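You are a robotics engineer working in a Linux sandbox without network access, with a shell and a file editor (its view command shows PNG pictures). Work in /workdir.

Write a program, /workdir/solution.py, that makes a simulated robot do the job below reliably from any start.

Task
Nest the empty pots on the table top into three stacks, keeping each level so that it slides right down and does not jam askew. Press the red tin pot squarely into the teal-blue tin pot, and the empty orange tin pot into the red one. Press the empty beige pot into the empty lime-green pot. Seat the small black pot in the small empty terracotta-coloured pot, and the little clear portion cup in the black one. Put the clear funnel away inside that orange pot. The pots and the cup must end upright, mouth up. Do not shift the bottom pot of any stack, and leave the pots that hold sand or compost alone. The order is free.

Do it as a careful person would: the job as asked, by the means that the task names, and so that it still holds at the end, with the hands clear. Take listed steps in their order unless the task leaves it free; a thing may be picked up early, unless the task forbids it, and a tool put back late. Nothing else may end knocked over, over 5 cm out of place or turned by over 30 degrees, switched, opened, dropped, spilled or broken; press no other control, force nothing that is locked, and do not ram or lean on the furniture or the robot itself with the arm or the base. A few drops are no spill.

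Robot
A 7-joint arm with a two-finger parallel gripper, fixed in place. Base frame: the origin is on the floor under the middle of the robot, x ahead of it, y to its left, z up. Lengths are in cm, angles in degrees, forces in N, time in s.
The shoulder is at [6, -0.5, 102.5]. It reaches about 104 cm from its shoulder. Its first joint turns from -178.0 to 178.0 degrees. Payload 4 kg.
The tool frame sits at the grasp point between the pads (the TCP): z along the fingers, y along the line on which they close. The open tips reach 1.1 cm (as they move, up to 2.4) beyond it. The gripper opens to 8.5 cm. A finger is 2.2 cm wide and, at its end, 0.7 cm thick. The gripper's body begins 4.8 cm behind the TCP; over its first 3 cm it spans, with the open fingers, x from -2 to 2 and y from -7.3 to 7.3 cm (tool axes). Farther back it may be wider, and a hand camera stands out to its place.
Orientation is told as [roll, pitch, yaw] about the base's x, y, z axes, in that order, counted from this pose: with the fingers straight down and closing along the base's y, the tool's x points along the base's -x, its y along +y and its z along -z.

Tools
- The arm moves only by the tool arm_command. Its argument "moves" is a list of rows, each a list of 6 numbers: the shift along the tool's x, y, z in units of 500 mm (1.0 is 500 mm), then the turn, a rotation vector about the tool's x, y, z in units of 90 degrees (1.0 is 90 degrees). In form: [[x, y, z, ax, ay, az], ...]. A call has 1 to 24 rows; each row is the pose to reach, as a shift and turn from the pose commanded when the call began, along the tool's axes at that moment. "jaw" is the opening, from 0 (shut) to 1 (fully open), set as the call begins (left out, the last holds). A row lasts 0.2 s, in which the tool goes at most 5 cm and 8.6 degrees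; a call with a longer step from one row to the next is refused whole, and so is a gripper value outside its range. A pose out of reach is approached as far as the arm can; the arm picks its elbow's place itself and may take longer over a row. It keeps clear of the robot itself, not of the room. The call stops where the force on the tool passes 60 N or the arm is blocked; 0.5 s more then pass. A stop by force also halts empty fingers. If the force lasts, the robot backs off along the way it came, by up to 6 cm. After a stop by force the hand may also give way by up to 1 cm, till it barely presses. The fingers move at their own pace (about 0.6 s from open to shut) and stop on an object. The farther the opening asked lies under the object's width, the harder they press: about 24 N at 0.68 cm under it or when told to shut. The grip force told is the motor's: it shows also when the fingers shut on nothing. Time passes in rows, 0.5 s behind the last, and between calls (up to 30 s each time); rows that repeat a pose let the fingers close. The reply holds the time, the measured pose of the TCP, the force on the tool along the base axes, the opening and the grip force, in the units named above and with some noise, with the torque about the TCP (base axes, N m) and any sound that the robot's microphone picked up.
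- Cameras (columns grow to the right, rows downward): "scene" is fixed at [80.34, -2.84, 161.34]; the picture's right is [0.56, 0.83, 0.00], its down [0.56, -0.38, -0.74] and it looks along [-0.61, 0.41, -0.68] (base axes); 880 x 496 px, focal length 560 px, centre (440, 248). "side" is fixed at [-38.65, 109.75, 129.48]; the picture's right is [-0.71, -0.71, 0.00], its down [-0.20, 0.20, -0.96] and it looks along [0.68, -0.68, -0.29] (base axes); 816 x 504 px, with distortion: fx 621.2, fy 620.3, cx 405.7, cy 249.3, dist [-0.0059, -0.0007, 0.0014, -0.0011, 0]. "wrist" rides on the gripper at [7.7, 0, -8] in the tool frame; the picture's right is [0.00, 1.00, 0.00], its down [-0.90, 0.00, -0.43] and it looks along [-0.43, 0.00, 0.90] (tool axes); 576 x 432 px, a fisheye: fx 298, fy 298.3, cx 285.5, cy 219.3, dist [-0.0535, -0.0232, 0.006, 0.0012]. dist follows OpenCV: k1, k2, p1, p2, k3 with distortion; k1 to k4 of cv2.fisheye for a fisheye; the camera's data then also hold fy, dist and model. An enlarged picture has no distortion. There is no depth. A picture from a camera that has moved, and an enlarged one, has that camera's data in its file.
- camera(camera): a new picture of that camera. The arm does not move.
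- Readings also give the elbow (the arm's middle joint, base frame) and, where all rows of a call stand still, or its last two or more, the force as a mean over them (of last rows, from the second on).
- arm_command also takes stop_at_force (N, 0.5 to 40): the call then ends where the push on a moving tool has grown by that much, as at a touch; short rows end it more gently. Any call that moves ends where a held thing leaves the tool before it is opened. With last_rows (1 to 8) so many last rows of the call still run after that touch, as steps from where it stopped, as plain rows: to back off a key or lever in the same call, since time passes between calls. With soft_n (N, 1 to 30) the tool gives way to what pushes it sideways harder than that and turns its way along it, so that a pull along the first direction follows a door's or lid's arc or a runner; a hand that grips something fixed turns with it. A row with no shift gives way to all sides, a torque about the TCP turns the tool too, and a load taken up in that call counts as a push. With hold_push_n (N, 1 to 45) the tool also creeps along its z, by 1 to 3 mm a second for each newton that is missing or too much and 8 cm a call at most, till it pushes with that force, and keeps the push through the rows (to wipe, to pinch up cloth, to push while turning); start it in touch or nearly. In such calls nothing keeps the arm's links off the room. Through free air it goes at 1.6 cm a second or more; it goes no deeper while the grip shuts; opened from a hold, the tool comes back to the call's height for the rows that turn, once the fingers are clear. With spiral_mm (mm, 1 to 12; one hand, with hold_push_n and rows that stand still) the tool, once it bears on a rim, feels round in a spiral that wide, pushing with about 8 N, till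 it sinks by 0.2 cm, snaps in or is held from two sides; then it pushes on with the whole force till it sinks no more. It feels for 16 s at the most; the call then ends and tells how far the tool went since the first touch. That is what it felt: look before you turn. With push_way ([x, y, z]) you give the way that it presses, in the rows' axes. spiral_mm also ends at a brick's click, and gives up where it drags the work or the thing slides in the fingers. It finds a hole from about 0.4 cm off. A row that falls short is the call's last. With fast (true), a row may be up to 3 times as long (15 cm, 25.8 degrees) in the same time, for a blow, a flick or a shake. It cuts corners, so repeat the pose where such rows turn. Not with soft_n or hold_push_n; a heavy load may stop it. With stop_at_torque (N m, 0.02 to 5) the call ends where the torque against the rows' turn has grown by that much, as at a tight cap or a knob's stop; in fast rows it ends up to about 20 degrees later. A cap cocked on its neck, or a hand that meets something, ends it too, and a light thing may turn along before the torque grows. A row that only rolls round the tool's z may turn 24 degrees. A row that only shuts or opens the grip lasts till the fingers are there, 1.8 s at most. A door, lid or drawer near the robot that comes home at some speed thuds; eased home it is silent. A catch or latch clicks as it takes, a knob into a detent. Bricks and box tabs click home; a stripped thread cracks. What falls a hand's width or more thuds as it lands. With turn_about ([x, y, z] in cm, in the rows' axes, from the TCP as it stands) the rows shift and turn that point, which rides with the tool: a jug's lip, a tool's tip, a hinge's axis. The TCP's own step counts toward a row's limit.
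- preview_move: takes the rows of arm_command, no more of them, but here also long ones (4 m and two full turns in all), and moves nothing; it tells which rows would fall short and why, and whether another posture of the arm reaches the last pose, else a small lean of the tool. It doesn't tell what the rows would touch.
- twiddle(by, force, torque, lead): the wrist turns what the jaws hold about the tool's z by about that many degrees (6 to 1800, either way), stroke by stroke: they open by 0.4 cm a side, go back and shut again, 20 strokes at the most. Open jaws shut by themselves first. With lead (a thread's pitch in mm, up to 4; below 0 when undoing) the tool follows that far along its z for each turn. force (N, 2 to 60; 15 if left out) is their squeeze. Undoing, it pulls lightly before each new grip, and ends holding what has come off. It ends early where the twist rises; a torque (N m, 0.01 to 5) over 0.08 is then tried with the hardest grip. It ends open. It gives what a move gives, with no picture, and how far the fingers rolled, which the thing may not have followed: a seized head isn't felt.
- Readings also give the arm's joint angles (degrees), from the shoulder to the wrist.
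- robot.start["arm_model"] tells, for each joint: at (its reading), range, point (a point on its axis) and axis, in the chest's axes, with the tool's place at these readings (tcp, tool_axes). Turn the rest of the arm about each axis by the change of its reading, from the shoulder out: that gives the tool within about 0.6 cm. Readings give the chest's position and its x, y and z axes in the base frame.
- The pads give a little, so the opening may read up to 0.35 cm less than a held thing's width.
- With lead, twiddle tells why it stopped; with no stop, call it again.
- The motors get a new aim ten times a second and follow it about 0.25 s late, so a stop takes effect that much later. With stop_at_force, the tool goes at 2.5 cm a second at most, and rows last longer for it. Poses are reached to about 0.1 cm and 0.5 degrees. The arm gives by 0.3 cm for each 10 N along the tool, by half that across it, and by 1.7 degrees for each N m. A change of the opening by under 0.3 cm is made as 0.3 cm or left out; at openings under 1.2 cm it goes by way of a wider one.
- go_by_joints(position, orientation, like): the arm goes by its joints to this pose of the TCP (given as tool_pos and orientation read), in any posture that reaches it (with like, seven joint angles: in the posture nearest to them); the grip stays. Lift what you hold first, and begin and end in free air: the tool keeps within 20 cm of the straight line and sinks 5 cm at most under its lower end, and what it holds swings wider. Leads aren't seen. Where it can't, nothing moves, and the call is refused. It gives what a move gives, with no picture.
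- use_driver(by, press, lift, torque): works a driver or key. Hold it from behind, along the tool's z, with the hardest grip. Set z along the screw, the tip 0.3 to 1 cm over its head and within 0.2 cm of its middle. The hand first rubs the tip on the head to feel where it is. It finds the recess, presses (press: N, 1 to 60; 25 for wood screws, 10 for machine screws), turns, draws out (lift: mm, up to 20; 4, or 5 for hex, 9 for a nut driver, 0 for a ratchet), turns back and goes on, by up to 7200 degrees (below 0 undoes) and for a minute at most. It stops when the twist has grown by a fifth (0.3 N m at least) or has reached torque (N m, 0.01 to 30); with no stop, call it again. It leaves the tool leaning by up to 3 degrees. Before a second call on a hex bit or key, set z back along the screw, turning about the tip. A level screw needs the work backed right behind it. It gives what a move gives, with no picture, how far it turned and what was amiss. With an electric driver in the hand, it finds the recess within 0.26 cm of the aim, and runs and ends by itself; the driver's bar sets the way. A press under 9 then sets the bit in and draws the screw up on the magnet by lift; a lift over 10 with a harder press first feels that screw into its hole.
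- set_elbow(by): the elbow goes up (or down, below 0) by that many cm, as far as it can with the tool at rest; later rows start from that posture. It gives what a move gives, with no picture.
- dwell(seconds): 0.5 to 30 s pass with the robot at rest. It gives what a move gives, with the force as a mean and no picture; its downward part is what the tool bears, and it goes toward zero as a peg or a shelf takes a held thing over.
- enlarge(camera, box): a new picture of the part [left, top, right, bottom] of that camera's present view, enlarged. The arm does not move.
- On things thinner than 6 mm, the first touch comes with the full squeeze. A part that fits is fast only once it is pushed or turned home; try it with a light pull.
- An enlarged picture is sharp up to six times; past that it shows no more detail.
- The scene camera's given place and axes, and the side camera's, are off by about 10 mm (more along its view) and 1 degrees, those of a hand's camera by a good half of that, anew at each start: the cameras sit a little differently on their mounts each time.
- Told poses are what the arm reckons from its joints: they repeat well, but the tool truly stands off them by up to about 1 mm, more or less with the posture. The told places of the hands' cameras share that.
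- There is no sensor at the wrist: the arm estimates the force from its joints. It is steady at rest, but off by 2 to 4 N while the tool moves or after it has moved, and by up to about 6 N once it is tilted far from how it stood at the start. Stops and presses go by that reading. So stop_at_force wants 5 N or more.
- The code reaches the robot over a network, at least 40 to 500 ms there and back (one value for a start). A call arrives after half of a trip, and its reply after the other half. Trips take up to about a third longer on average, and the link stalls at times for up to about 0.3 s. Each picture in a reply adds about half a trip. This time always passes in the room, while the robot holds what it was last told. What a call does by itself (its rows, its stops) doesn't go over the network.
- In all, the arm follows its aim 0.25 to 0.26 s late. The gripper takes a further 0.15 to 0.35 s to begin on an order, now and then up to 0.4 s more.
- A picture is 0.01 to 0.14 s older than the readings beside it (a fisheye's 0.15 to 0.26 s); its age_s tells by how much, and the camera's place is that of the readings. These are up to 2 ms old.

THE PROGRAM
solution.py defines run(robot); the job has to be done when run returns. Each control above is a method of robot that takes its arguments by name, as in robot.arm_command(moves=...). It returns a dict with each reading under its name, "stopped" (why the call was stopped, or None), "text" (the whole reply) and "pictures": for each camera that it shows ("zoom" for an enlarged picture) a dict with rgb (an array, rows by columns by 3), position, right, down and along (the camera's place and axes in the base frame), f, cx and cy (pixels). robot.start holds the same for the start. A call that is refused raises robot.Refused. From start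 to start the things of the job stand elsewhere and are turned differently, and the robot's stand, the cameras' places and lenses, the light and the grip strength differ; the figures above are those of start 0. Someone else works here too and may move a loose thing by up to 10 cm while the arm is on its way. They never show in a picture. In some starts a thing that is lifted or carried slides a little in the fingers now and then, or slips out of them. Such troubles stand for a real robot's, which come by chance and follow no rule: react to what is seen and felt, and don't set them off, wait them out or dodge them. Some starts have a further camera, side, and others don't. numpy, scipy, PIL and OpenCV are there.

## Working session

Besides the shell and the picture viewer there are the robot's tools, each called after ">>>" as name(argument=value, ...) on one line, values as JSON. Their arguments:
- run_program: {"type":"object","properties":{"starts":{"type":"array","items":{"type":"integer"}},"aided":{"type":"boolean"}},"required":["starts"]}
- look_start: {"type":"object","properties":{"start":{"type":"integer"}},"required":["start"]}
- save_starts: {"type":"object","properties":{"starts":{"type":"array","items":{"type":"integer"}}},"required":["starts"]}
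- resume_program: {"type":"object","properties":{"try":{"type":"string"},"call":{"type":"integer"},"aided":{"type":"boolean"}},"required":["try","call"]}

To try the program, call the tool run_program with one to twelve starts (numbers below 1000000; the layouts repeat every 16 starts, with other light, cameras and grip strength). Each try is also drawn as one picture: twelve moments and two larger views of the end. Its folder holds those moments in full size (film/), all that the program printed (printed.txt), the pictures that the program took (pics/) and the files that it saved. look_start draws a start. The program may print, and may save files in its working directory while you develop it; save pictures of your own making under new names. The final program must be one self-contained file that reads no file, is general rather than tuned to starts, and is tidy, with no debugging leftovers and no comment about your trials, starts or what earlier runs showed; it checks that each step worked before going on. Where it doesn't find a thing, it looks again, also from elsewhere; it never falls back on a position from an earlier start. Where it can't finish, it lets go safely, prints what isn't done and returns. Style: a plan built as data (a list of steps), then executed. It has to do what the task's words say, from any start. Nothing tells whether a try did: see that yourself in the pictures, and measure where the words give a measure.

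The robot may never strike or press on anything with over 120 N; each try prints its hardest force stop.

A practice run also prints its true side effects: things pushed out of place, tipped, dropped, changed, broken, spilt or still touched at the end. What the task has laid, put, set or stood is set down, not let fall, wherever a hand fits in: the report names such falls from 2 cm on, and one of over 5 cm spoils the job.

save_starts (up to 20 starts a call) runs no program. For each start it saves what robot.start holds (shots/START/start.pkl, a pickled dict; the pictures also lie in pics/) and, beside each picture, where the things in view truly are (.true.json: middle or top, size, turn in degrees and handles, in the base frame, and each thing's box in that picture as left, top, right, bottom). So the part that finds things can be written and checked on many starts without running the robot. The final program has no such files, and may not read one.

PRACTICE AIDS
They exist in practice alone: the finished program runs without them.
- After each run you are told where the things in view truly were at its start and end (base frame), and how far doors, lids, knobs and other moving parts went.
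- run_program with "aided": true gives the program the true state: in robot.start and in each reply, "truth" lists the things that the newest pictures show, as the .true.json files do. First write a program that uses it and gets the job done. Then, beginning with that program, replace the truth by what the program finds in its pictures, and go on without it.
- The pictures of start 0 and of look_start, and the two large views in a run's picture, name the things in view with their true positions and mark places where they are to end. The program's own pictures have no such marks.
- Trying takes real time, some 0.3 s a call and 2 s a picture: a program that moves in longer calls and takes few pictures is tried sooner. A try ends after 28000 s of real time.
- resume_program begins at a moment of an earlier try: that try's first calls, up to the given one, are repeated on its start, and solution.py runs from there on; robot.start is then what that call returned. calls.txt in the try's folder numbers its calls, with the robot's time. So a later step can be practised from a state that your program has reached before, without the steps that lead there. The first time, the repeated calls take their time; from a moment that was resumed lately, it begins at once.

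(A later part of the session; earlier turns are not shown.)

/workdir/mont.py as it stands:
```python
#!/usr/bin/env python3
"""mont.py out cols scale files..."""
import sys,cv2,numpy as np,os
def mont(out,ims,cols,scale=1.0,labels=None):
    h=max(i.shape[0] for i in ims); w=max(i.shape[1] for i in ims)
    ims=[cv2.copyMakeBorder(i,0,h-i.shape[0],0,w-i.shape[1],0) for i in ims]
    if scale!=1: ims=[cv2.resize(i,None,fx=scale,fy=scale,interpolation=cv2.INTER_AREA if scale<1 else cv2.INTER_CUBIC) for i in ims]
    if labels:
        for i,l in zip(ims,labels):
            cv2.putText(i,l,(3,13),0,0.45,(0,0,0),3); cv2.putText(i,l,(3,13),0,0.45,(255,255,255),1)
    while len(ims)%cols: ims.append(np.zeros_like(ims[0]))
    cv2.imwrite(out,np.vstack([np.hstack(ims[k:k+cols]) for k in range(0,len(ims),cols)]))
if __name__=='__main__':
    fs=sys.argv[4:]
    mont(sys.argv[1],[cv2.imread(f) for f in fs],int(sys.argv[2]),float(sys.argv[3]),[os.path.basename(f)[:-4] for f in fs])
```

View /workdir/v/a.png

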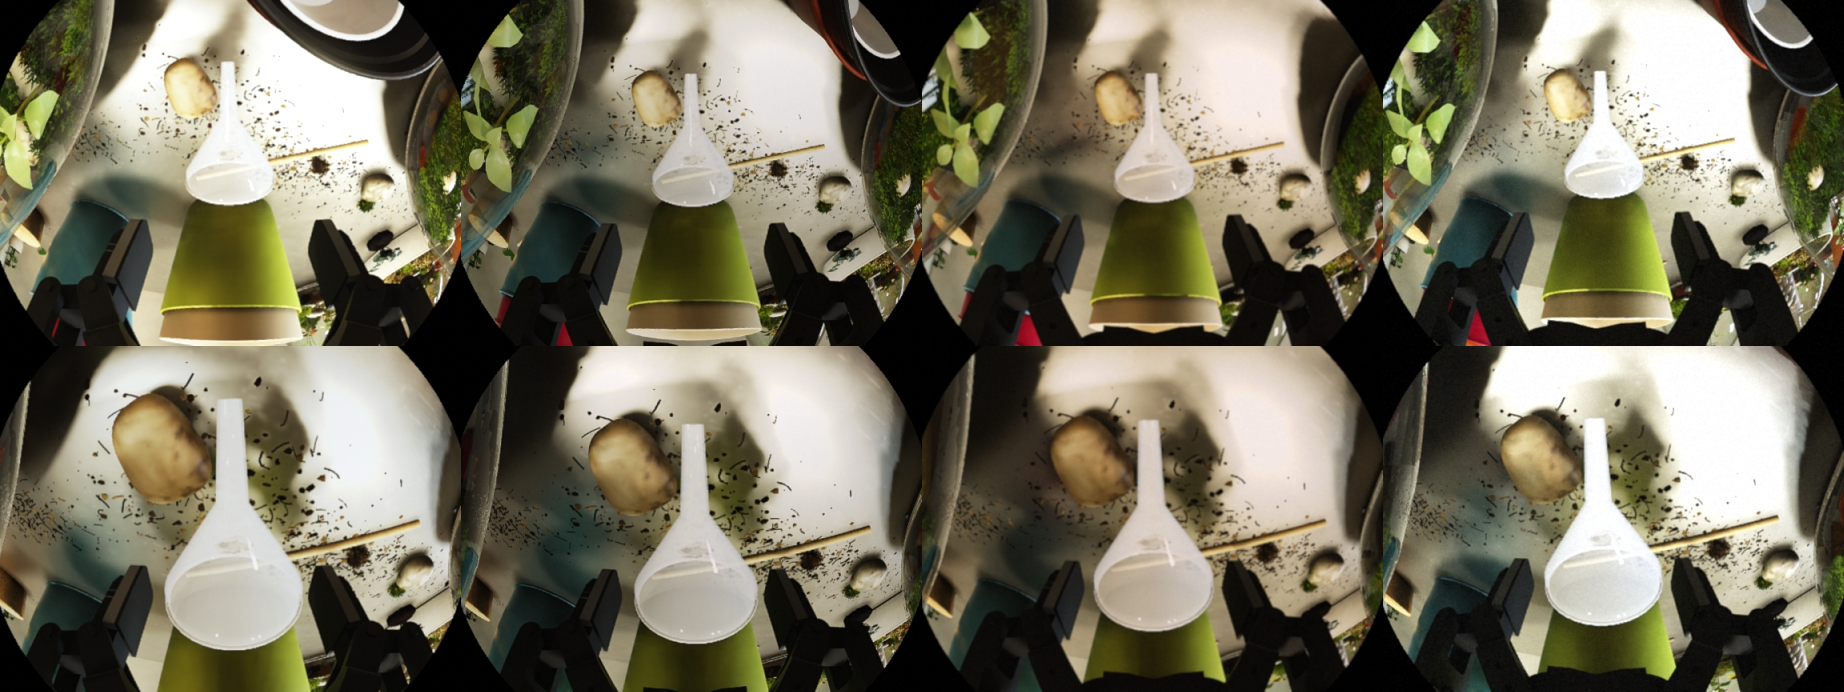

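View /workdir/v/b.png

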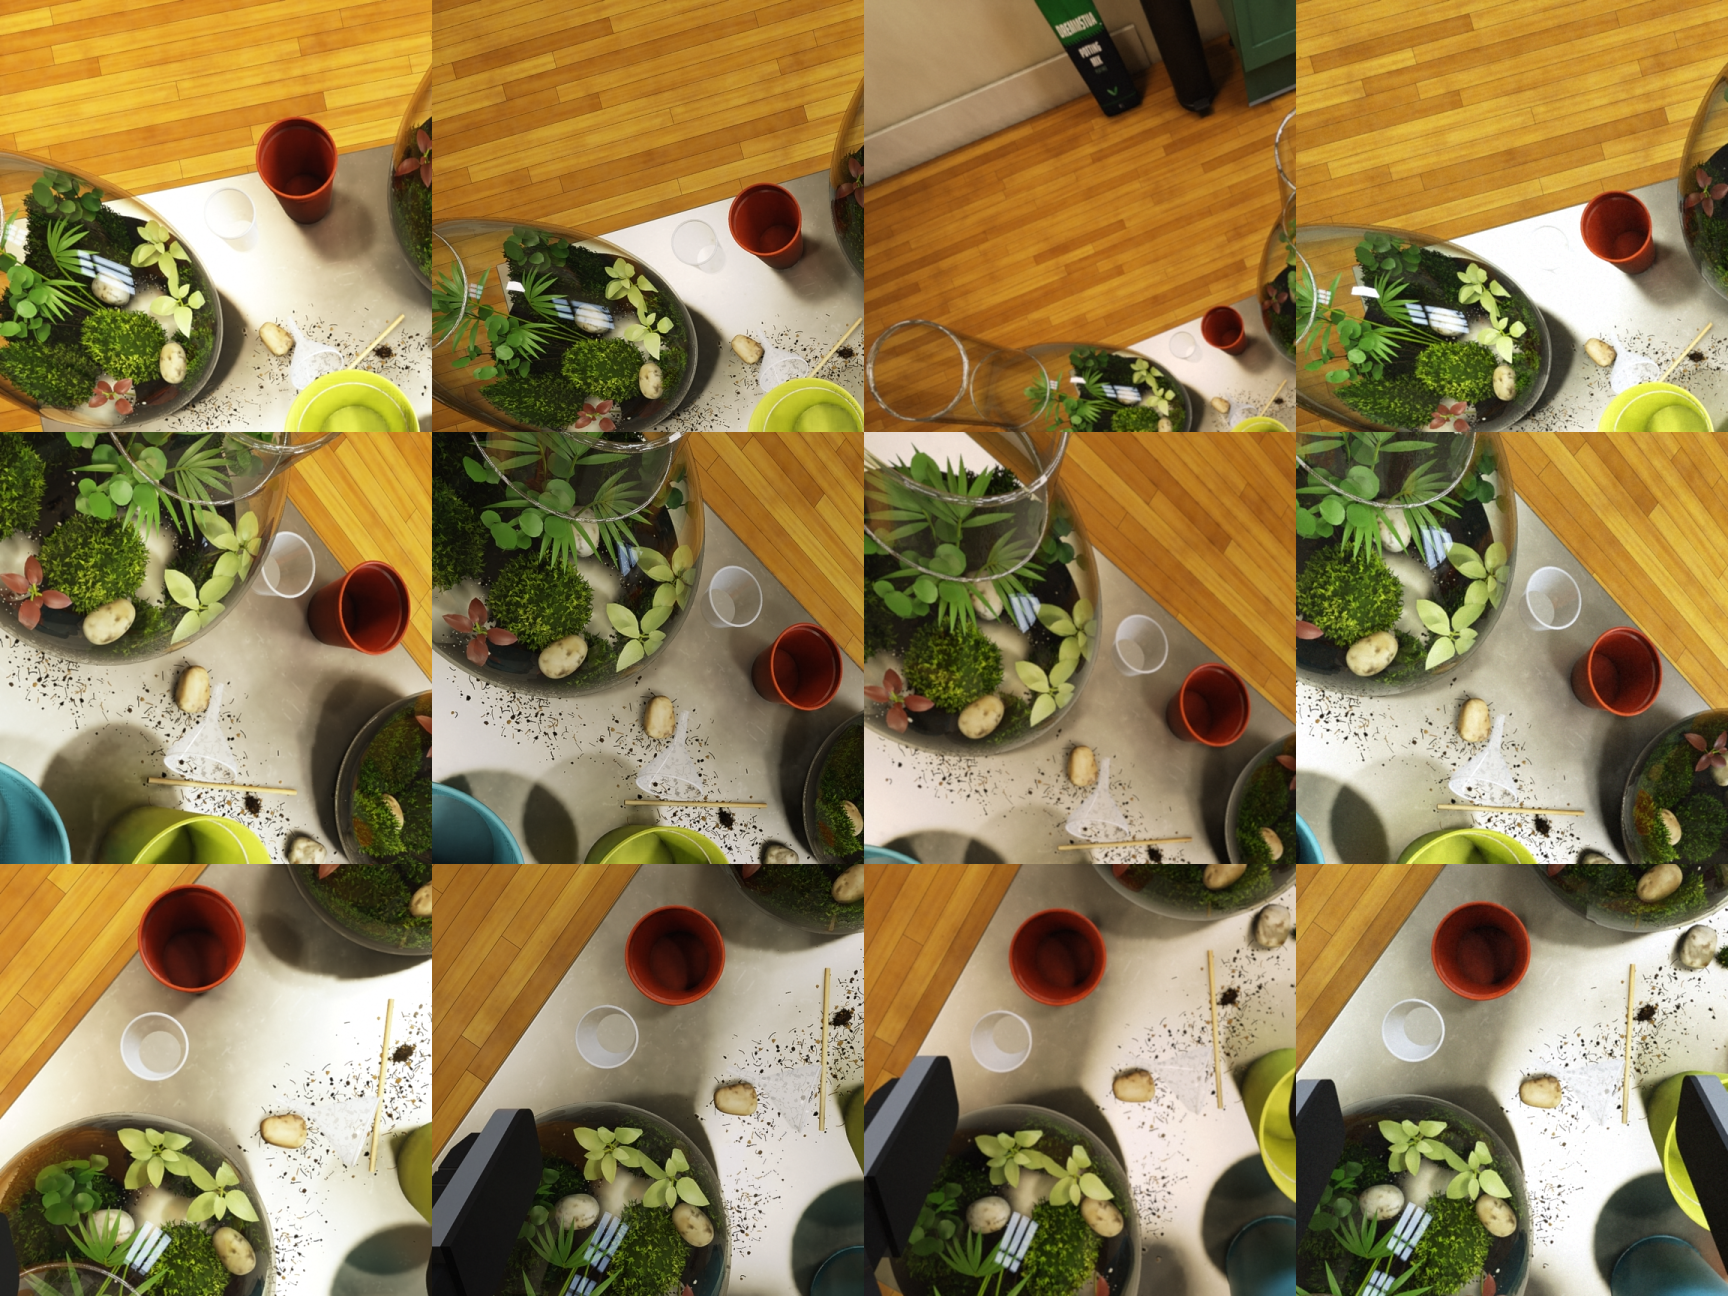

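```bash
cd /workdir; ls; cat src/10_head.py
```

```text
dev
mont.py
pics
runs
shots
solution.py
src
start0
tab.py
v
"""Nest the empty pots into three stacks and put the funnel away in the orange one.

The wrist camera is calibrated on the pots' rims and then finds everything.  A pot
is pinched by its wall, measured in the hand, levelled, lowered and pressed home.
The hand fits deep into a pot only when nearly shut, so the funnel is first stood
on its mouth and then lowered in by its spout.

Lengths are in cm, angles in degrees, forces in N; a pose is a 4 x 4 matrix in the
base frame.
"""
import itertools
import math
from dataclasses import dataclass

import cv2
import numpy as np
from scipy.optimize import least_squares
from scipy.spatial.transform import Rotation


@dataclass(frozen=True)
class Shape:
    """An upright, tapered pot."""
    radius: float       # outside of the rim
    rim: float          # width of the rim
    wall: float         # radius of the wall's middle, at the top
    foot: float         # radius at the bottom
    height: float
    taper: float        # lean of the wall


TIN = Shape(6.3, 0.5, 5.95, 4.55, 13.2, 6.8)
SHAPES = {
    "teal": TIN,
    "red": Shape(6.35, 0.5, 6.0, 4.6, 13.4, 6.8),
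    "orange": TIN,
    "lime": Shape(5.8, 0.35, 5.62, 4.35, 11.0, 7.5),
    "beige": Shape(5.75, 0.35, 5.57, 4.3, 10.6, 7.5),
    "terracotta": Shape(3.9, 0.4, 3.55, 2.75, 6.2, 8.0),
    "black": Shape(3.9, 0.4, 3.55, 2.75, 6.2, 8.0),
    "cup": Shape(2.6, 0.25, 2.42, 1.8, 4.2, 9.0),
}
FUNNEL_LENGTH = 8.0
FUNNEL_PROFILE = ((0.0, 3.0), (0.5, 3.0), (4.3, 0.52), (8.0, 0.39))   # (from the mouth, radius)
FUNNEL_REST = 19.0      # lying on its side, it points this far down to the spout
# A glass terrarium as steps of (radius, height).
JAR_PROFILE = ((11.3, 10.0), (10.8, 12.0), (10.1, 14.0), (9.1, 16.0), (7.9, 18.0),
               (6.6, 20.0), (5.3, 22.0), (4.6, 27.2))
CLUTTER_HEIGHT = 6.0    # corks, pebbles and sticks stay under this

UP = np.array([0.0, 0.0, 1.0])
HAND_DOWN = np.diag([-1.0, 1.0, -1.0])
SHOULDER = np.array([6.0, 0.0, 102.5])
UPPER_ARM, FOREARM, WRIST_TO_TCP = 42.08, 31.43, 30.95
FULL_OPENING = 8.5


class StepFailed(Exception):
    """This attempt at a step did not work."""


# ------------------------------------------------------------------ geometry

def sin(angle):
    return np.sin(np.radians(angle))


def cos(angle):
    return np.cos(np.radians(angle))


def unit(v):
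    return v / np.maximum(np.linalg.norm(v, axis=-1, keepdims=True), 1e-9)


def heading(angle):
    """Level unit vector(s) at this azimuth."""
    return np.stack([cos(angle), sin(angle), np.zeros(np.shape(angle))], -1)


def azimuth(v):
    return math.degrees(math.atan2(v[1], v[0]))


def angle_between(a, b):
    return np.degrees(np.arccos(np.clip((unit(a) * unit(b)).sum(-1), -1, 1)))


def level_distance(a, b):
    return math.hypot(a[0] - b[0], a[1] - b[1])


def rotation(axis, angle):
    return Rotation.from_rotvec(unit(np.asarray(axis, float)) * math.radians(angle)).as_matrix()


def rotation_onto(a, b):
    """The smallest rotation that takes direction a to direction b."""
    return rotation(np.cross(a, b), angle_between(a, b))


def make_pose(position, axes=np.eye(3)):
    pose = np.eye(4)
    pose[:3, :3], pose[:3, 3] = axes, position
    return pose


def tool_axes(y, z):
    return np.stack([np.cross(y, z), y, z], 1)


def moved(pose, shift):
    return make_pose(pose[:3, 3] + shift, pose[:3, :3])


def backed_off(pose, distance):
    return moved(pose, -distance * pose[:3, 2])


def turned(pose, turn, pivot):
    return make_pose(pivot + turn @ (pose[:3, 3] - pivot), turn @ pose[:3, :3])


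def transform(pose, points):
    return points @ pose[:3, :3].T + pose[:3, 3]


def pose_gap(a, b):
    """Distance and angle between two poses."""
    turn = Rotation.from_matrix(a[:3, :3].T @ b[:3, :3]).magnitude()
    return np.linalg.norm(a[:3, 3] - b[:3, 3]), math.degrees(turn)


def twist(a, b):
    """The part of the turn from pose a to pose b that is about the vertical."""
    _, _, z, w = Rotation.from_matrix(b[:3, :3] @ a[:3, :3].T).as_quat()
    return (2 * math.degrees(math.atan2(z, w)) + 180) % 360 - 180


def interpolate(a, b, step, turn, spin=None):
    """Poses from a (left out) to b; spin is the whole turn about the vertical."""
    spin = twist(a, b) if spin is None else spin
    rest = Rotation.from_matrix((rotation(UP, spin) @ a[:3, :3]).T @ b[:3, :3]).as_rotvec()
    shift = b[:3, 3] - a[:3, 3]
    angle = abs(spin) + math.degrees(np.linalg.norm(rest))
    count = max(1, math.ceil(np.linalg.norm(shift) / step), math.ceil(angle / turn))
    t = np.arange(1, count + 1)[:, None] / count
    poses = np.tile(np.eye(4), (count, 1, 1))
    poses[:, :3, 3] = a[:3, 3] + t * shift
    poses[:, :3, :3] = (Rotation.from_rotvec(t * UP * math.radians(spin)).as_matrix()
                        @ a[:3, :3] @ Rotation.from_rotvec(t * rest).as_matrix())
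    return poses
```

```bash
cd /workdir; cat src/20_arm.py
```

```text
# ------------------------------------------------------- the arm and its room

def link_angle(opening):
    return math.degrees(math.asin((opening / 2 - 0.57) / 5.75))


def tip_reach(opening):
    """How far the finger tips stand out beyond the TCP."""
    return 1.1 + 5.75 * (cos(link_angle(opening)) - cos(40))


def hand_spheres(opening):
    """The hand and wrist as spheres (x, y, z, radius) in the tool frame."""
    half, tip, crank = opening / 2, tip_reach(opening), 33.2 - link_angle(opening)
    low = np.array([half + 2.55, tip - 5.1])
    high = np.array([3.06 + 3.17 * cos(crank), -8.35 + 3.17 * sin(crank)])
    spheres = [(0, 0, -7, 2.6), (8.2, 0, -10.2, 2.1), (-4.1, 0, -10.4, 2.6), (0, 0, -13.5, 4.1),
               (0, 0, -17, 4.2), (0, 0, -21, 4.5), (0, 0, -25, 4.8), (0, 0, -WRIST_TO_TCP, 5.6)]
    for side in (-1, 1):
        spheres += [(x, side * (half + 0.6), tip - back, 0.75)
                    for x in (-0.45, 0.45) for back in (0.7, 2.0, 3.4)]
        spheres += [(0, side * y, z, 1.3) for y, z in (low, (low + high) / 2, high)]
        spheres += [(0, side * 2.3, -9, 2.4), (5.5, side * 2.5, -15.8, 2.4)]
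    return np.array(spheres, float)


def posture(poses):
    """Wrist and elbow (held high) for each pose, and the room (cm) left to the joints' limits."""
    x, z = poses[:, :3, 0], poses[:, :3, 2]
    wrist = poses[:, :3, 3] - WRIST_TO_TCP * z
    span = np.linalg.norm(wrist - SHOULDER, axis=1, keepdims=True)
    out = (wrist - SHOULDER) / span
    along = np.minimum((UPPER_ARM ** 2 - FOREARM ** 2 + span ** 2) / (2 * span), UPPER_ARM)
    above = unit(UP - out * out[:, 2:])
    elbow = SHOULDER + along * out + np.sqrt(UPPER_ARM ** 2 - along ** 2) * above
    forearm = unit(wrist - elbow)
    side = unit(np.cross(out, above))
    bend_axis = unit(np.cross(z, forearm))
    joint5 = angle_between(bend_axis, side)
    joint6 = angle_between(forearm, z)
    joint7 = angle_between(x, np.cross(bend_axis, z))
    room = np.min([73.0 - span[:, 0], span[:, 0] - 27, (135 - joint5) / 4, (115 - joint6) / 2,
                   (joint6 - 15) / 4, (165 - joint7) / 4], axis=0)
    return wrist, elbow, room


class Room:
    """Upright cylinders (x, y, radius, top) on a floor, and a hand that moves among them."""

    def __init__(self, cylinders, floor, opening, load=None):
        self.cylinders = np.array(cylinders, float).reshape(-1, 4)
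        self.floor = floor
        self.loaded = load is not None
        self.spheres = hand_spheres(opening)
        if self.loaded:
            self.spheres = np.vstack([self.spheres, load])

    def margins(self, poses):
        """For each pose: its distance from all obstacles and its room to the joints' limits."""
        poses = np.asarray(poses).reshape(-1, 4, 4)
        wrist, elbow, reach = posture(poses)
        hand = self.spheres[:, :3] @ poses[:, :3, :3].transpose(0, 2, 1) + poses[:, None, :3, 3]
        forearm = wrist[:, None] + np.linspace(0.15, 1, 7)[:, None] * (elbow - wrist)[:, None]
        centres = np.concatenate([hand, forearm], 1)
        radii = np.concatenate([self.spheres[:, 3], np.full(7, 4.8)])
        gap = centres[..., 2] - self.floor
        for x, y, radius, top in self.cylinders:
            beside = np.hypot(centres[..., 0] - x, centres[..., 1] - y) - radius
            over = centres[..., 2] - top
            gap = np.minimum(gap, np.hypot(np.maximum(beside, 0), np.maximum(over, 0))
                             + np.minimum(np.maximum(beside, over), 0))
        return (gap - radii).min(1), reach

    def comfort(self, *poses):
        """A score for working at these poses; below zero they are out of the question."""
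        gap, reach = (m.min() for m in self.margins(poses))
        if gap < 0.2 or reach < 0:
            return min(gap - 0.2, reach)
        return 2 * math.sqrt(min(gap, 4.0)) + math.sqrt(min(reach, 3.0))

    def _leg(self, a, b, least):
        """Cost and poses of the straight way from a to b, turning the way the wrist allows."""
        short = twist(a, b)
        for spin in (short, short - math.copysign(360, short)):
            poses = interpolate(a, b, 2.0, 6.0, spin)
            if posture(poses)[2].min() < least[1]:
                continue
            gap, reach = self.margins(poses)
            if gap.min() >= least[0]:
                tight = 1.5 * np.maximum(4 - gap, 0) ** 2 + np.maximum(2 - reach, 0) ** 2
                return (1 + tight).sum(), (b, spin)
        return math.inf, None

    def _waypoints(self, pose):
        """Poses above this one, drawn in, set aside or (with an empty hand) leaning outward."""
        out = heading(azimuth(pose[:3, 3] - SHOULDER))
        side = np.cross(UP, out)
        shifts = ((0, 0), (5, 0), (12, 0), (4, 9), (4, -9))
        for rise, (pull, aside), lean in itertools.product(
                (0, 4, 8, 13, 18, 24), shifts, (0,) if self.loaded else (0, 15, 30)):
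            yield moved(turned(pose, rotation(side, -lean), pose[:3, 3]),
                        rise * UP - pull * out + aside * side)

    def route(self, start, goal):
        """A list of (pose, spin) that leads clear of everything to the goal, or None."""
        gap, reach = self.margins([start, goal])
        least = (min(0.5, gap[0] - 0.1, max(gap[1] - 0.1, 0.1)), min(0.0, reach[0] - 0.1))
        cost, leg = self._leg(start, goal, least)
        best = (cost, [leg])
        if cost < 1.3 * len(interpolate(start, goal, 2.0, 6.0)) + 2:
            return best[1]
        firsts = [(*self._leg(start, via, least), via) for via in self._waypoints(start)]
        lasts = [(*self._leg(via, goal, least), via) for via in self._waypoints(goal)]
        pairs = [(a[0] + b[0] + np.linalg.norm(a[2][:3, 3] - b[2][:3, 3]) / 2, a, b)
                 for a in firsts if a[1] for b in lasts if b[1]]
        pairs.sort(key=lambda pair: pair[0])
        for tried, (bound, first, last) in enumerate(pairs):
            if bound >= best[0] or (tried > 400 and best[0] < math.inf):
                break
            cost, leg = self._leg(first[2], last[2], least)
            if first[0] + cost + last[0] < best[0]:
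                best = (first[0] + cost + last[0], [first[1], leg, last[1]])
        return best[1] if best[0] < math.inf else None


class Arm:
    """Moves of the tool to poses in the base frame."""

    def __init__(self, robot):
        self.robot = robot
        self.reading = robot.start

    @property
    def pose(self):
        axes = Rotation.from_euler("xyz", self.reading["orientation"], degrees=True).as_matrix()
        return make_pose(self.reading["tool_pos"], axes @ HAND_DOWN)

    @property
    def opening(self):
        return self.reading["gripper_width"]

    def send(self, poses, **options):
        """One call through these poses; tells whether it was stopped on the way."""
        steps = np.linalg.inv(self.pose) @ np.asarray(poses)
        turns = Rotation.from_matrix(steps[:, :3, :3]).as_rotvec() / (math.pi / 2)
        rows = np.hstack([steps[:, :3, 3] / 50, turns])
        self.reading = self.robot.arm_command(moves=rows.tolist(), **options)
        return bool(self.reading["stopped"])

    def rest(self, seconds=0.5):
        self.reading = self.robot.dwell(seconds=seconds)

    def follow(self, legs, step=3.0, turn=6.0):
        """Go through free air along legs of (pose, spin) and come to rest at their end."""
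        poses = [self.pose]
        for goal, spin in legs:
            poses += list(interpolate(poses[-1], goal, step, turn, spin))
        done = 1
        while done < len(poses):
            chunk = poses[done:done + 22]
            done += len(chunk)
            self._arrive(chunk, step, turn)
        if pose_gap(self.pose, poses[-1])[0] > 0.12:
            self._arrive([poses[-1]], step, turn)

    def _arrive(self, poses, step, turn):
        goal = poses[-1]
        for _ in range(3):
            if self.send(list(poses) + [poses[-1]]):
                raise StepFailed("the move was stopped: " + self.reading["stopped"])
            distance, angle = pose_gap(self.pose, goal)
            if distance < 0.6 and angle < 1.5:
                return
            self.rest()
            distance, angle = pose_gap(self.pose, goal)
            if distance > 6 or angle > 20:
                break
            poses = interpolate(self.pose, goal, step, turn)
        raise StepFailed("the arm fell short of its aim")

    def go(self, goal, step=1.5):
        self.follow([(goal, None)], step, 4.0)

    def travel(self, goal, room):
        """Go to the goal by a route that keeps clear of everything in the room."""
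        legs = room.route(self.pose, goal)
        if legs is None:
            raise StepFailed("there is no clear way")
        self.follow(legs, *((2.0, 5.0) if room.loaded else (3.5, 7.0)))
        self.raise_elbow()

    def raise_elbow(self):
        sag = posture(self.pose[None])[1][0, 2] - self.reading["elbow"][2]
        if sag > 2.5:
            self.reading = self.robot.set_elbow(by=float(sag))

    def feel(self, goal, force=6.0, step=0.3):
        """Go slowly toward the goal; tells whether the tool met something first."""
        poses = interpolate(self.pose, goal, step, 2.0)
        return any(self.send(poses[i:i + 24], stop_at_force=force) for i in range(0, len(poses), 24))

    def press_down(self, force):
        way = self.pose[:3, :3].T @ -UP
        self.send([self.pose] * 10, hold_push_n=force, push_way=way.tolist())

    def set_jaw(self, opening):
        self.send([self.pose] * 4, jaw=float(np.clip(opening / FULL_OPENING, 0, 1)))


def rim_pinch(shape, depth, side, flip, lean):
    """The tool's pose, in the frame of the mouth's middle, for pinching a pot's wall."""
    out = heading(side)
    down = -(UP * cos(shape.taper) + out * sin(shape.taper))
    normal = out * cos(shape.taper) - UP * sin(shape.taper)
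    axes = tool_axes(flip * normal, down) @ rotation((0, 1, 0), lean)
    tips = out * shape.wall + down * (depth - 0.8 * abs(sin(lean)))
    return make_pose(tips - tip_reach(0.5) * axes[:, 2], axes)


def solid_spheres(profile):
    """Small spheres on the circles (height, radius) of a round body."""
    ring = heading(np.arange(0, 360, 30))
    points = np.vstack([ring * max(radius - 0.3, 0) + UP * height for height, radius in profile])
    return np.hstack([points, np.full((len(points), 1), 0.4)])


def placed(pose, spheres):
    return np.hstack([transform(pose, spheres[:, :3]), spheres[:, 3:]])


def pot_spheres(shape):
    return solid_spheres(((-0.3, shape.radius), (-shape.height / 2, (shape.radius + shape.foot) / 2),
                          (0.3 - shape.height, shape.foot)))
```

```bash
cd /workdir; cat dev/e4.py; cat dev/devlog.py; cat dev/cam.py; cat dev/sh.py
```

```text
CAM=make_pose((7.7,0,-8),np.array([[0,1,0],[-0.902,0,-0.431],[-0.431,0,0.902]]).T/np.array([1,math.hypot(.902,.431),math.hypot(.902,.431)]))
def view_pose(eye,target,spin):
    along=unit(target-eye); right=unit(np.cross(-heading(spin),along))
    return make_pose(eye,np.stack([right,np.cross(along,right),along],1))@np.linalg.inv(CAM)
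KIND={'teal':'tin','red':'tin','orange':'tin','lime':'fibre','beige':'fibre','terracotta':'spare','black':'spare','cup':'portion','funnel':'funnel'}
class Job:
    def __init__(s,robot):
        s.robot=robot; s.arm=Arm(robot); s.shots=[]; s.seen={}
    def shot(s,tag,cam='wrist',box=None):
        r=s.robot.enlarge(camera=cam,box=box) if box else s.robot.camera(camera=cam)
        p=r['pictures']['zoom' if box else cam]
        s.shots.append(dict(tag=tag,cam=cam,zoom=bool(box),pose=s.arm.pose,opening=s.arm.opening,truth=r['truth'],pic={k:(cv2.imencode('.png',v)[1] if k=='rgb' else v) for k,v in p.items()}))
        s.truth=r['truth']; return p
    def zoom(s,tag,pic,P,half):
        q=(np.array(P)-pic['position']); q=np.array([q@pic['right'],q@pic['down'],q@pic['along']])
        r=np.hypot(q[0],q[1]); t=math.atan2(r,q[2]); k=pic['dist']; uv=q[:2]/r*t*(1+k[0]*t*t+k[1]*t**4)
        uv=uv*pic['f']+[pic['cx'],pic['cy']]; h=half*pic['f']/np.linalg.norm(q); H,W=pic['rgb'].shape[:2]
        if 30<uv[0]<W-30 and 30<uv[1]<H-100: s.shot(tag,'wrist',[int(max(0,uv[0]-h)),int(max(0,uv[1]-h)),int(min(W,uv[0]+h)),int(min(H,uv[1]+h))])
    def true(s,name,guess=None,truth=None):
        guess=s.at[name] if guess is None else guess
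        c=[t for t in (truth or s.arm.reading['truth']) if t['name'].startswith(KIND[name])]
        if not c: return None
        h=SHAPES[name].height/2 if name in SHAPES else 0
        return min(c,key=lambda t:np.linalg.norm(np.array(t['centre'])+UP*h-guess))
    def tell(s,tag,*names,guess=None):
        out=[]
        for i,n in enumerate(names):
            t=s.true(n,guess if i==0 else None)
            if t: out.append(f"{n} {t['centre']} y{t['yaw']} t{t['tilt']} {t['foot_top_z']}")
        l=s.arm.reading
        log(f"  {tag:6s} t={l['time']} z={l['tool_pos'][2]} F={l['contact_force']} w={l['gripper_width']}/{l['finger_force']}",*out)
    def update(s,*names):
        s.arm.rest()
        for n in names:
            t=s.true(n)
            if t is None: log('   not seen',n); continue
            new=np.array(t['centre'])+UP*(SHAPES[n].height/2 if n in SHAPES else 0)
            if np.linalg.norm(new-s.at[n])>1: log('   MOVED',n,s.at[n],new,t['tilt'])
            s.at[n]=new
    def room(s,opening,load=None,skip=(),floor=85):
        cyl=[(*s.at[n][:2],SHAPES[n].radius,s.at[n][2]) for n in SHAPES if n not in skip]
        cyl+=[(x,y,r,85+h) for x,y in s.jars for r,h in JAR_PROFILE]
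        return Room(cyl,floor,opening,load)
    def survey(s):
        T=s.robot.start['truth']; by=lambda h:[np.array(t['centre']) for t in T if t['size'][2]==h and 'pot' in t['name']]
        lime=by(11.0)[0]; red=by(13.4)[0]; tins=sorted(by(13.2),key=lambda c:np.linalg.norm(c-lime)); small=sorted(by(6.2),key=lambda c:np.linalg.norm(c-red))
        s.rot=azimuth(red-lime)-azimuth(np.array([47.5-31.8,45.4-55.9])); s.rot=round(s.rot/45)*45
        X=lambda x,y,z:rotation(UP,s.rot)@np.array([x-31.8,y-55.9,0])+[lime[0],lime[1],z]
        s.at=dict(teal=tins[0],orange=tins[1],red=red,lime=lime,beige=by(10.6)[0],black=small[0],terracotta=small[1],cup=X(7.8,68.6,87.1))
        s.at={n:c+UP*SHAPES[n].height/2 for n,c in s.at.items()}; s.at['funnel']=X(20.9,61.8,86.6)
        s.jars=[X(*p,0)[:2] for p in ((4.3,52.5),(29.5,82),(71,60))]
        c=(lime+red+tins[0])/3; az=azimuth(c-SHOULDER); P=lambda r,a,z:SHOULDER*[1,1,0]+r*heading(az+a)+UP*z
        room=Room([],113.5,8.5); rng=np.random.default_rng(int(abs(c[0])*10))
        for i,(re,ae,rt,at,spin) in enumerate(((42,-22,42,-22,0),(62,-18,62,-18,-60),(40,-5,55,-5,-110),(62,5,62,5,60),(42,18,62,18,100),(64,26,64,26,0))):
            for k in (1,.8,.6,.4,.2,0):
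                T=view_pose(P(re,ae,130),P(rt,at,88),az+ae+spin*k)
                if room.comfort(T)>0: break
            s.arm.travel(T,room); s.arm.rest(); show(s.arm,f'view{i} k={k}'); pic=s.shot(f'survey{i}')
            if i>=3: s.zoom(f'tile{i}',pic,(s.at['funnel']+s.at['cup'])/2+rng.normal(0,2,3)*[1,1,0],16)
        s.shot('scene','scene')
    def nest(s,inner,outer,depth,gap,force):
        arm=s.arm; sh=SHAPES[inner]; log('== nest',inner,outer); t0=time.time(); jaw=2.6 if sh.radius>5 else 2.0
        seat=s.at[outer]+UP*gap; over=s.at[outer]+UP*(sh.height+1.5); best=[]
        for flip,lean in itertools.product((1,-1),(0,-12,12)):
            picks=[];puts=[]
            for side in range(0,360,15):
                G=rim_pinch(sh,depth,side,flip,lean); P=moved(G,s.at[inner])
                picks.append((s.room(jaw,skip=[inner]).comfort(P,backed_off(P,depth+3),moved(P,UP*7)),side))
                puts.append((s.room(1.6,skip=[inner,outer,'teal' if outer=='red' else 'terracotta' if outer=='black' else '']).comfort(moved(G,seat),moved(G,over)),side))
            for (a,s1),(b,s2) in itertools.product(picks,puts):
                if a>0 and b>0: best.append((a+b-abs(lean)/20-abs((s1-s2+180)%360-180)/200,s1,s2,flip,lean,a,b))
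        best.sort(reverse=True); log('  choice',np.array(best[0]),len(best),time.time()-t0)
        _,s1,s2,flip,lean,_,_=best[0]; G=rim_pinch(sh,depth,s1,flip,lean)
        arm.set_jaw(jaw)
        for _ in range(3):
            P=moved(G,s.at[inner]); old=s.at[inner]
            arm.travel(backed_off(P,depth+3),s.room(jaw,floor=91 if inner!='cup' else 89)); s.shot('hover_'+inner); s.update(inner,outer)
            if np.linalg.norm(old-s.at[inner])<1: break
        P=moved(G,s.at[inner]); show(arm,'  hover')
        arm.go(P); s.shot('straddle_'+inner); arm.set_jaw(0); s.tell('shut',inner)
        held=lambda:transform(arm.pose@np.linalg.inv(G),np.zeros(3))
        arm.go(moved(P,UP*2),0.5); s.tell('lift2',inner,guess=held()); arm.go(moved(P,UP*7)); s.tell('lift7',inner,guess=held()); s.shot('held_'+inner)
        load=placed(np.linalg.inv(G),pot_spheres(sh)); G2=rim_pinch(sh,depth,s2,flip,lean); t0=time.time()
        arm.travel(moved(G2,over),s.room(.5,load,skip=[inner],floor=91)); s.shot('over_'+inner); s.update(outer); show(arm,'  over'); s.tell('over',inner,outer,guess=held())
        t=s.true(inner,held()); err=np.array(t['centre'])+UP*sh.height/2-held()
        if np.linalg.norm(err)>3: log('LOST',err); s.shot('lost','scene'); raise StepFailed('lost')
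        seat=s.at[outer]+UP*gap-err*[1,1,0]
        arm.go(moved(G2,seat+UP*(sh.height+1.5-gap)))
        hit=arm.feel(moved(G2,seat+UP*2),6,0.5); s.tell('in%d'%hit,inner,outer,guess=held()); s.shot('in_'+inner)
        if inner=='cup':
            off=-heading(s2)*0.75; arm.go(moved(arm.pose,off)); seat=seat+off; s.tell('off',inner,outer,guess=held())
            for h in (1.4,1.1,.8,.5,.2):
                hit=arm.feel(moved(G2,seat+UP*h),5,0.15); s.tell(f'h{h} {hit}',inner,outer,'terracotta',guess=held())
                if hit: break
        else:
            hit=arm.feel(moved(G2,seat-UP*1),6,0.15); s.tell('dn%d'%hit,inner,outer,guess=held())
        if force: arm.press_down(force); s.tell('press',inner,outer,guess=held())
        s.at[inner]=held(); s.shot('seated_'+inner)
        arm.set_jaw(1.6 if inner!='cup' else .9); s.tell('open',inner,outer); arm.go(backed_off(arm.pose,depth+3)); s.tell('left',inner,outer); s.shot('left_'+inner); s.update(inner)
    def funnel(s):
        arm=s.arm; log('== funnel'); s.shot('scene','scene')
        s_dir=heading(151+s.rot); axis=s_dir*cos(19)-UP*sin(19); mouth=s.at['funnel']-4*axis
        F=make_pose(mouth,tool_axes(np.cross(UP,s_dir),axis)); tau=20
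        z=-(UP*cos(tau)+s_dir*sin(tau)); y=np.cross(z,s_dir); y=unit(y)
        P=make_pose(mouth+axis*0.45+z*(0.7-tip_reach(6)),tool_axes(y,z)); room=s.room(7.6); log('  margins',*room.margins([P,backed_off(P,7)]))
        arm.set_jaw(7.6); arm.travel(backed_off(P,7),s.room(7.6,floor=91)); pic=s.shot('hover_funnel'); s.update('funnel'); show(arm,'  hover')
        arm.go(P); s.shot('straddle_funnel'); s.tell('at','funnel'); arm.set_jaw(5.6); s.tell('shut','funnel'); show(arm,'  grip')
        H=np.linalg.inv(P)@F; held=lambda:transform(arm.pose@H,np.array([0,0,4.]))
        arm.go(moved(P,UP*8)); s.tell('lift','funnel',guess=held()); s.shot('held_funnel')
        load=placed(H,solid_spheres(FUNNEL_PROFILE)); best=[]
        for spot in s.spots:
            for a in range(0,360,15):
                d=heading(a); F2=make_pose(spot*[1,1,0]+UP*(85+3*sin(33)+0.05),tool_axes(np.cross(UP,d),UP*cos(33)+d*sin(33))); Q=F2@np.linalg.inv(H)
                best.append((s.room(7.6,floor=80).comfort(Q,moved(Q,UP*8),backed_off(Q,7)),a,Q,spot))
        best.sort(key=lambda b:-b[0]); _,a,Q,spot=best[0]; log('  stand',best[0][0],a,spot,[round(b[0],1) for b in best[:12]],angle_between(Q[:3,2],-UP),s.room(7.6).margins([Q])[0])
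        arm.travel(moved(Q,UP*9),s.room(6,load,floor=91)); s.shot('over_funnel'); s.shot('scene','scene'); arm.rest(); s.tell('over','funnel',guess=held()); show(arm,'  over')
        arm.go(moved(Q,UP*1)); hit=arm.feel(Q,5,.15); s.tell('dn%d'%hit,'funnel',guess=held()); s.at['funnel']=held()
        arm.set_jaw(7.6); arm.rest(1); s.tell('open','funnel'); s.shot('stood_funnel'); arm.go(backed_off(arm.pose,7)); s.tell('left','funnel'); s.shot('left_funnel'); s.update('funnel')
        s.shot('scene','scene'); tipp=s.at['funnel']+UP*4; best=[]; pot=s.at['orange']
        for a in range(0,360,15):
            G=make_pose(-UP*1.6+UP*tip_reach(.9),tool_axes(heading(a),-UP))
            best.append((s.room(3).comfort(moved(G,tipp),moved(G,tipp+UP*8))+s.room(1,skip=['orange','red','teal']).comfort(moved(G,pot+UP*10),moved(G,pot-UP*5)),a,G))
        best.sort(key=lambda b:-b[0]); _,a,G=best[0]; log('  spout',best[0][0],a)
        arm.set_jaw(3); arm.travel(moved(G,tipp+UP*5),s.room(3,floor=93.5)); s.shot('hover_spout'); arm.go(moved(G,tipp)); s.shot('straddle_spout'); arm.set_jaw(0); s.tell('shut','funnel')
        H=np.linalg.inv(moved(G,tipp))@make_pose(tipp-UP*8); arm.go(moved(G,tipp+UP*8)); s.tell('lift','funnel',guess=held()); s.shot('held_spout')
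        arm.travel(moved(G,pot+UP*10),s.room(1,placed(H,solid_spheres(FUNNEL_PROFILE)),floor=91)); s.shot('over_spout'); arm.rest(); s.tell('over','funnel','orange',guess=held())
        hit=arm.feel(moved(G,pot-UP*5.5),5,.3); s.tell('dn%d'%hit,'funnel','orange',guess=held()); s.at['funnel']=held(); s.shot('in_spout')
        arm.set_jaw(1.6); s.tell('open','funnel','orange'); arm.go(moved(G,pot+UP*6)); s.shot('left_spout'); arm.rest(); s.tell('left','funnel','orange','teal')

class Spy:
    def __init__(s,robot): s.r=robot; s.start=robot.start; s.prev=None; s.job=None; s.Refused=robot.Refused
    def __getattr__(s,k): return getattr(s.r,k)
    def arm_command(s,**kw):
        r=s.r.arm_command(**kw)
        pre=r['text'][:r['text'].index('time:')].strip(); post=[k for k in r if 'sound' in k or 'heard' in k]
        if post or (pre and 'changed by as much' not in pre): log('   !!',r['time'],pre[:110],[r[k] for k in post])
        c=[t for t in r['truth'] if any(t['name'].startswith(k) for k in KIND.values())]
        if c and r['gripper_width']<6.5 and (r['finger_force']>1 or s.prev is not None) and kw.get('jaw',0)<0.08 or (c and r['finger_force']>3):
            p=np.array(r['tool_pos']); t=min(c,key=lambda t:np.linalg.norm(np.array(t['centre'])+UP*t['size'][2]/2-p)) if s.prev is None else min(c,key=lambda t:np.linalg.norm(np.array(t['centre'])-p-(Rotation.from_euler('xyz',r['orientation'],degrees=True).as_matrix()@s.prev[0])))
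            rel=Rotation.from_euler('xyz',r['orientation'],degrees=True).as_matrix().T@(np.array(t['centre'])-p)
            if s.prev is not None and (np.linalg.norm(rel-s.prev[0])>0.4 or r['finger_force']<0.6*s.prev[1]): log('   SLIDE',r['time'],t['name'],rel-s.prev[0],'tilt',t['tilt'],'foot',t['foot_top_z'][0],'w',r['gripper_width'],r['finger_force'])
            s.prev=(rel,r['finger_force'])
        else: s.prev=None
        return r
def run(robot):
    j=Job(Spy(robot))
    try:
        j.survey(); j.spots=[j.at[n].copy() for n in ('red','orange','beige','black')]
        for step in (('red','teal',3.0,3.95,18),('orange','red',2.3,2.9,18),('beige','lime',1.8,2.15,18),('black','terracotta',1.8,2.4,10),('cup','black',1.1,-1.7,0),None):
            for k in range(3):
                try:
                    j.nest(*step) if step else j.funnel(); break
                except StepFailed as e:
                    log('FAILED',e); j.shot('failed'); j.shot('scene','scene'); n=step[0] if step else 'funnel'; j.arm.rest(2); t=j.true(n,j.arm.pose[:3,3]); log(t)
                    j.arm.set_jaw(2)
                    if t is None or not step or t['tilt']>10 or t['foot_top_z'][0]>85.5: break
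                    j.at[n]=np.array(t['centre'])+UP*t['size'][2]/2
    except Exception: log(traceback.format_exc())
    pickle.dump(j.shots,open('shots.pkl','wb'))
import pickle,time,traceback
_L=open('log.txt','w')
def log(*a): print(*[np.round(x,2).tolist() if isinstance(x,(np.ndarray,float)) else x for x in a],file=_L,flush=True)
def show(arm,tag):
    l=arm.reading
    log(tag,'t',l['time'],l['tool_pos'],l['orientation'],'F',l['contact_force'],'w',l['gripper_width'],l['finger_force'],'j',[round(x) for x in l['joint angles']])
import json,cv2,numpy as np
from scipy.spatial.transform import Rotation as Rot
class Cam:
    def __init__(s,d):
        s.d=d; s.p=np.array(d['position'],float); R=np.array([d['right'],d['down'],d['along']],float).T
        u,_,vt=np.linalg.svd(R); s.R=u@vt
        s.f=np.array([d['f'],d.get('fy',d['f'])]); s.c=np.array([d['cx'],d['cy']]); s.model=d.get('model'); s.k=d.get('dist'); s.rgb=d.get('rgb')
    def proj(s,P):
        q=(np.asarray(P,float)-s.p)@s.R
        if s.model=='fisheye':
            r=np.hypot(q[...,0],q[...,1]); t=np.arctan2(r,q[...,2]); k=s.k
            td=t*(1+k[0]*t**2+k[1]*t**4+k[2]*t**6+k[3]*t**8)
            return q[...,:2]*(td/np.maximum(r,1e-9))[...,None]*s.f+s.c
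        x=q[...,:2]/q[...,2:]
        if s.model=='radial':
            k=s.k; r2=(x**2).sum(-1); a,b=x[...,0],x[...,1]; g=1+k[0]*r2+k[1]*r2**2+k[4]*r2**3
            x=np.stack([a*g+2*k[2]*a*b+k[3]*(r2+2*a*a),b*g+k[2]*(r2+2*b*b)+2*k[3]*a*b],-1)
        return x*s.f+s.c
    def ray(s,uv):
        x=(np.asarray(uv,float)-s.c)/s.f
        if s.model=='fisheye':
            td=np.hypot(x[...,0],x[...,1]); t=td.copy(); k=s.k
            for _ in range(12): t=td/(1+k[0]*t**2+k[1]*t**4+k[2]*t**6+k[3]*t**8)
            d=np.concatenate([x*(np.sin(t)/np.maximum(td,1e-9))[...,None],np.cos(t)[...,None]],-1)
        else:
            d=np.concatenate([x,np.ones(x.shape[:-1]+(1,))],-1); d/=np.linalg.norm(d,axis=-1,keepdims=True)
        return d@s.R.T
def load(path):
    d=json.load(open(path+'.json')); d['rgb']=cv2.imread(path+'.png')[...,::-1].copy(); return Cam(d)
import pickle,cv2,numpy as np,sys
sys.path.insert(0,'/workdir')
from mont import mont
def shots(d):
    S=pickle.load(open(d+'/shots.pkl','rb'))
    for s in S: s['pic']['rgb']=cv2.imdecode(s['pic']['rgb'],1)
    return S
def get(S,tag,k=0): return [s for s in S if s['tag']==tag][k]
def bgr(s): return s['pic']['rgb'][...,::-1].copy()
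```

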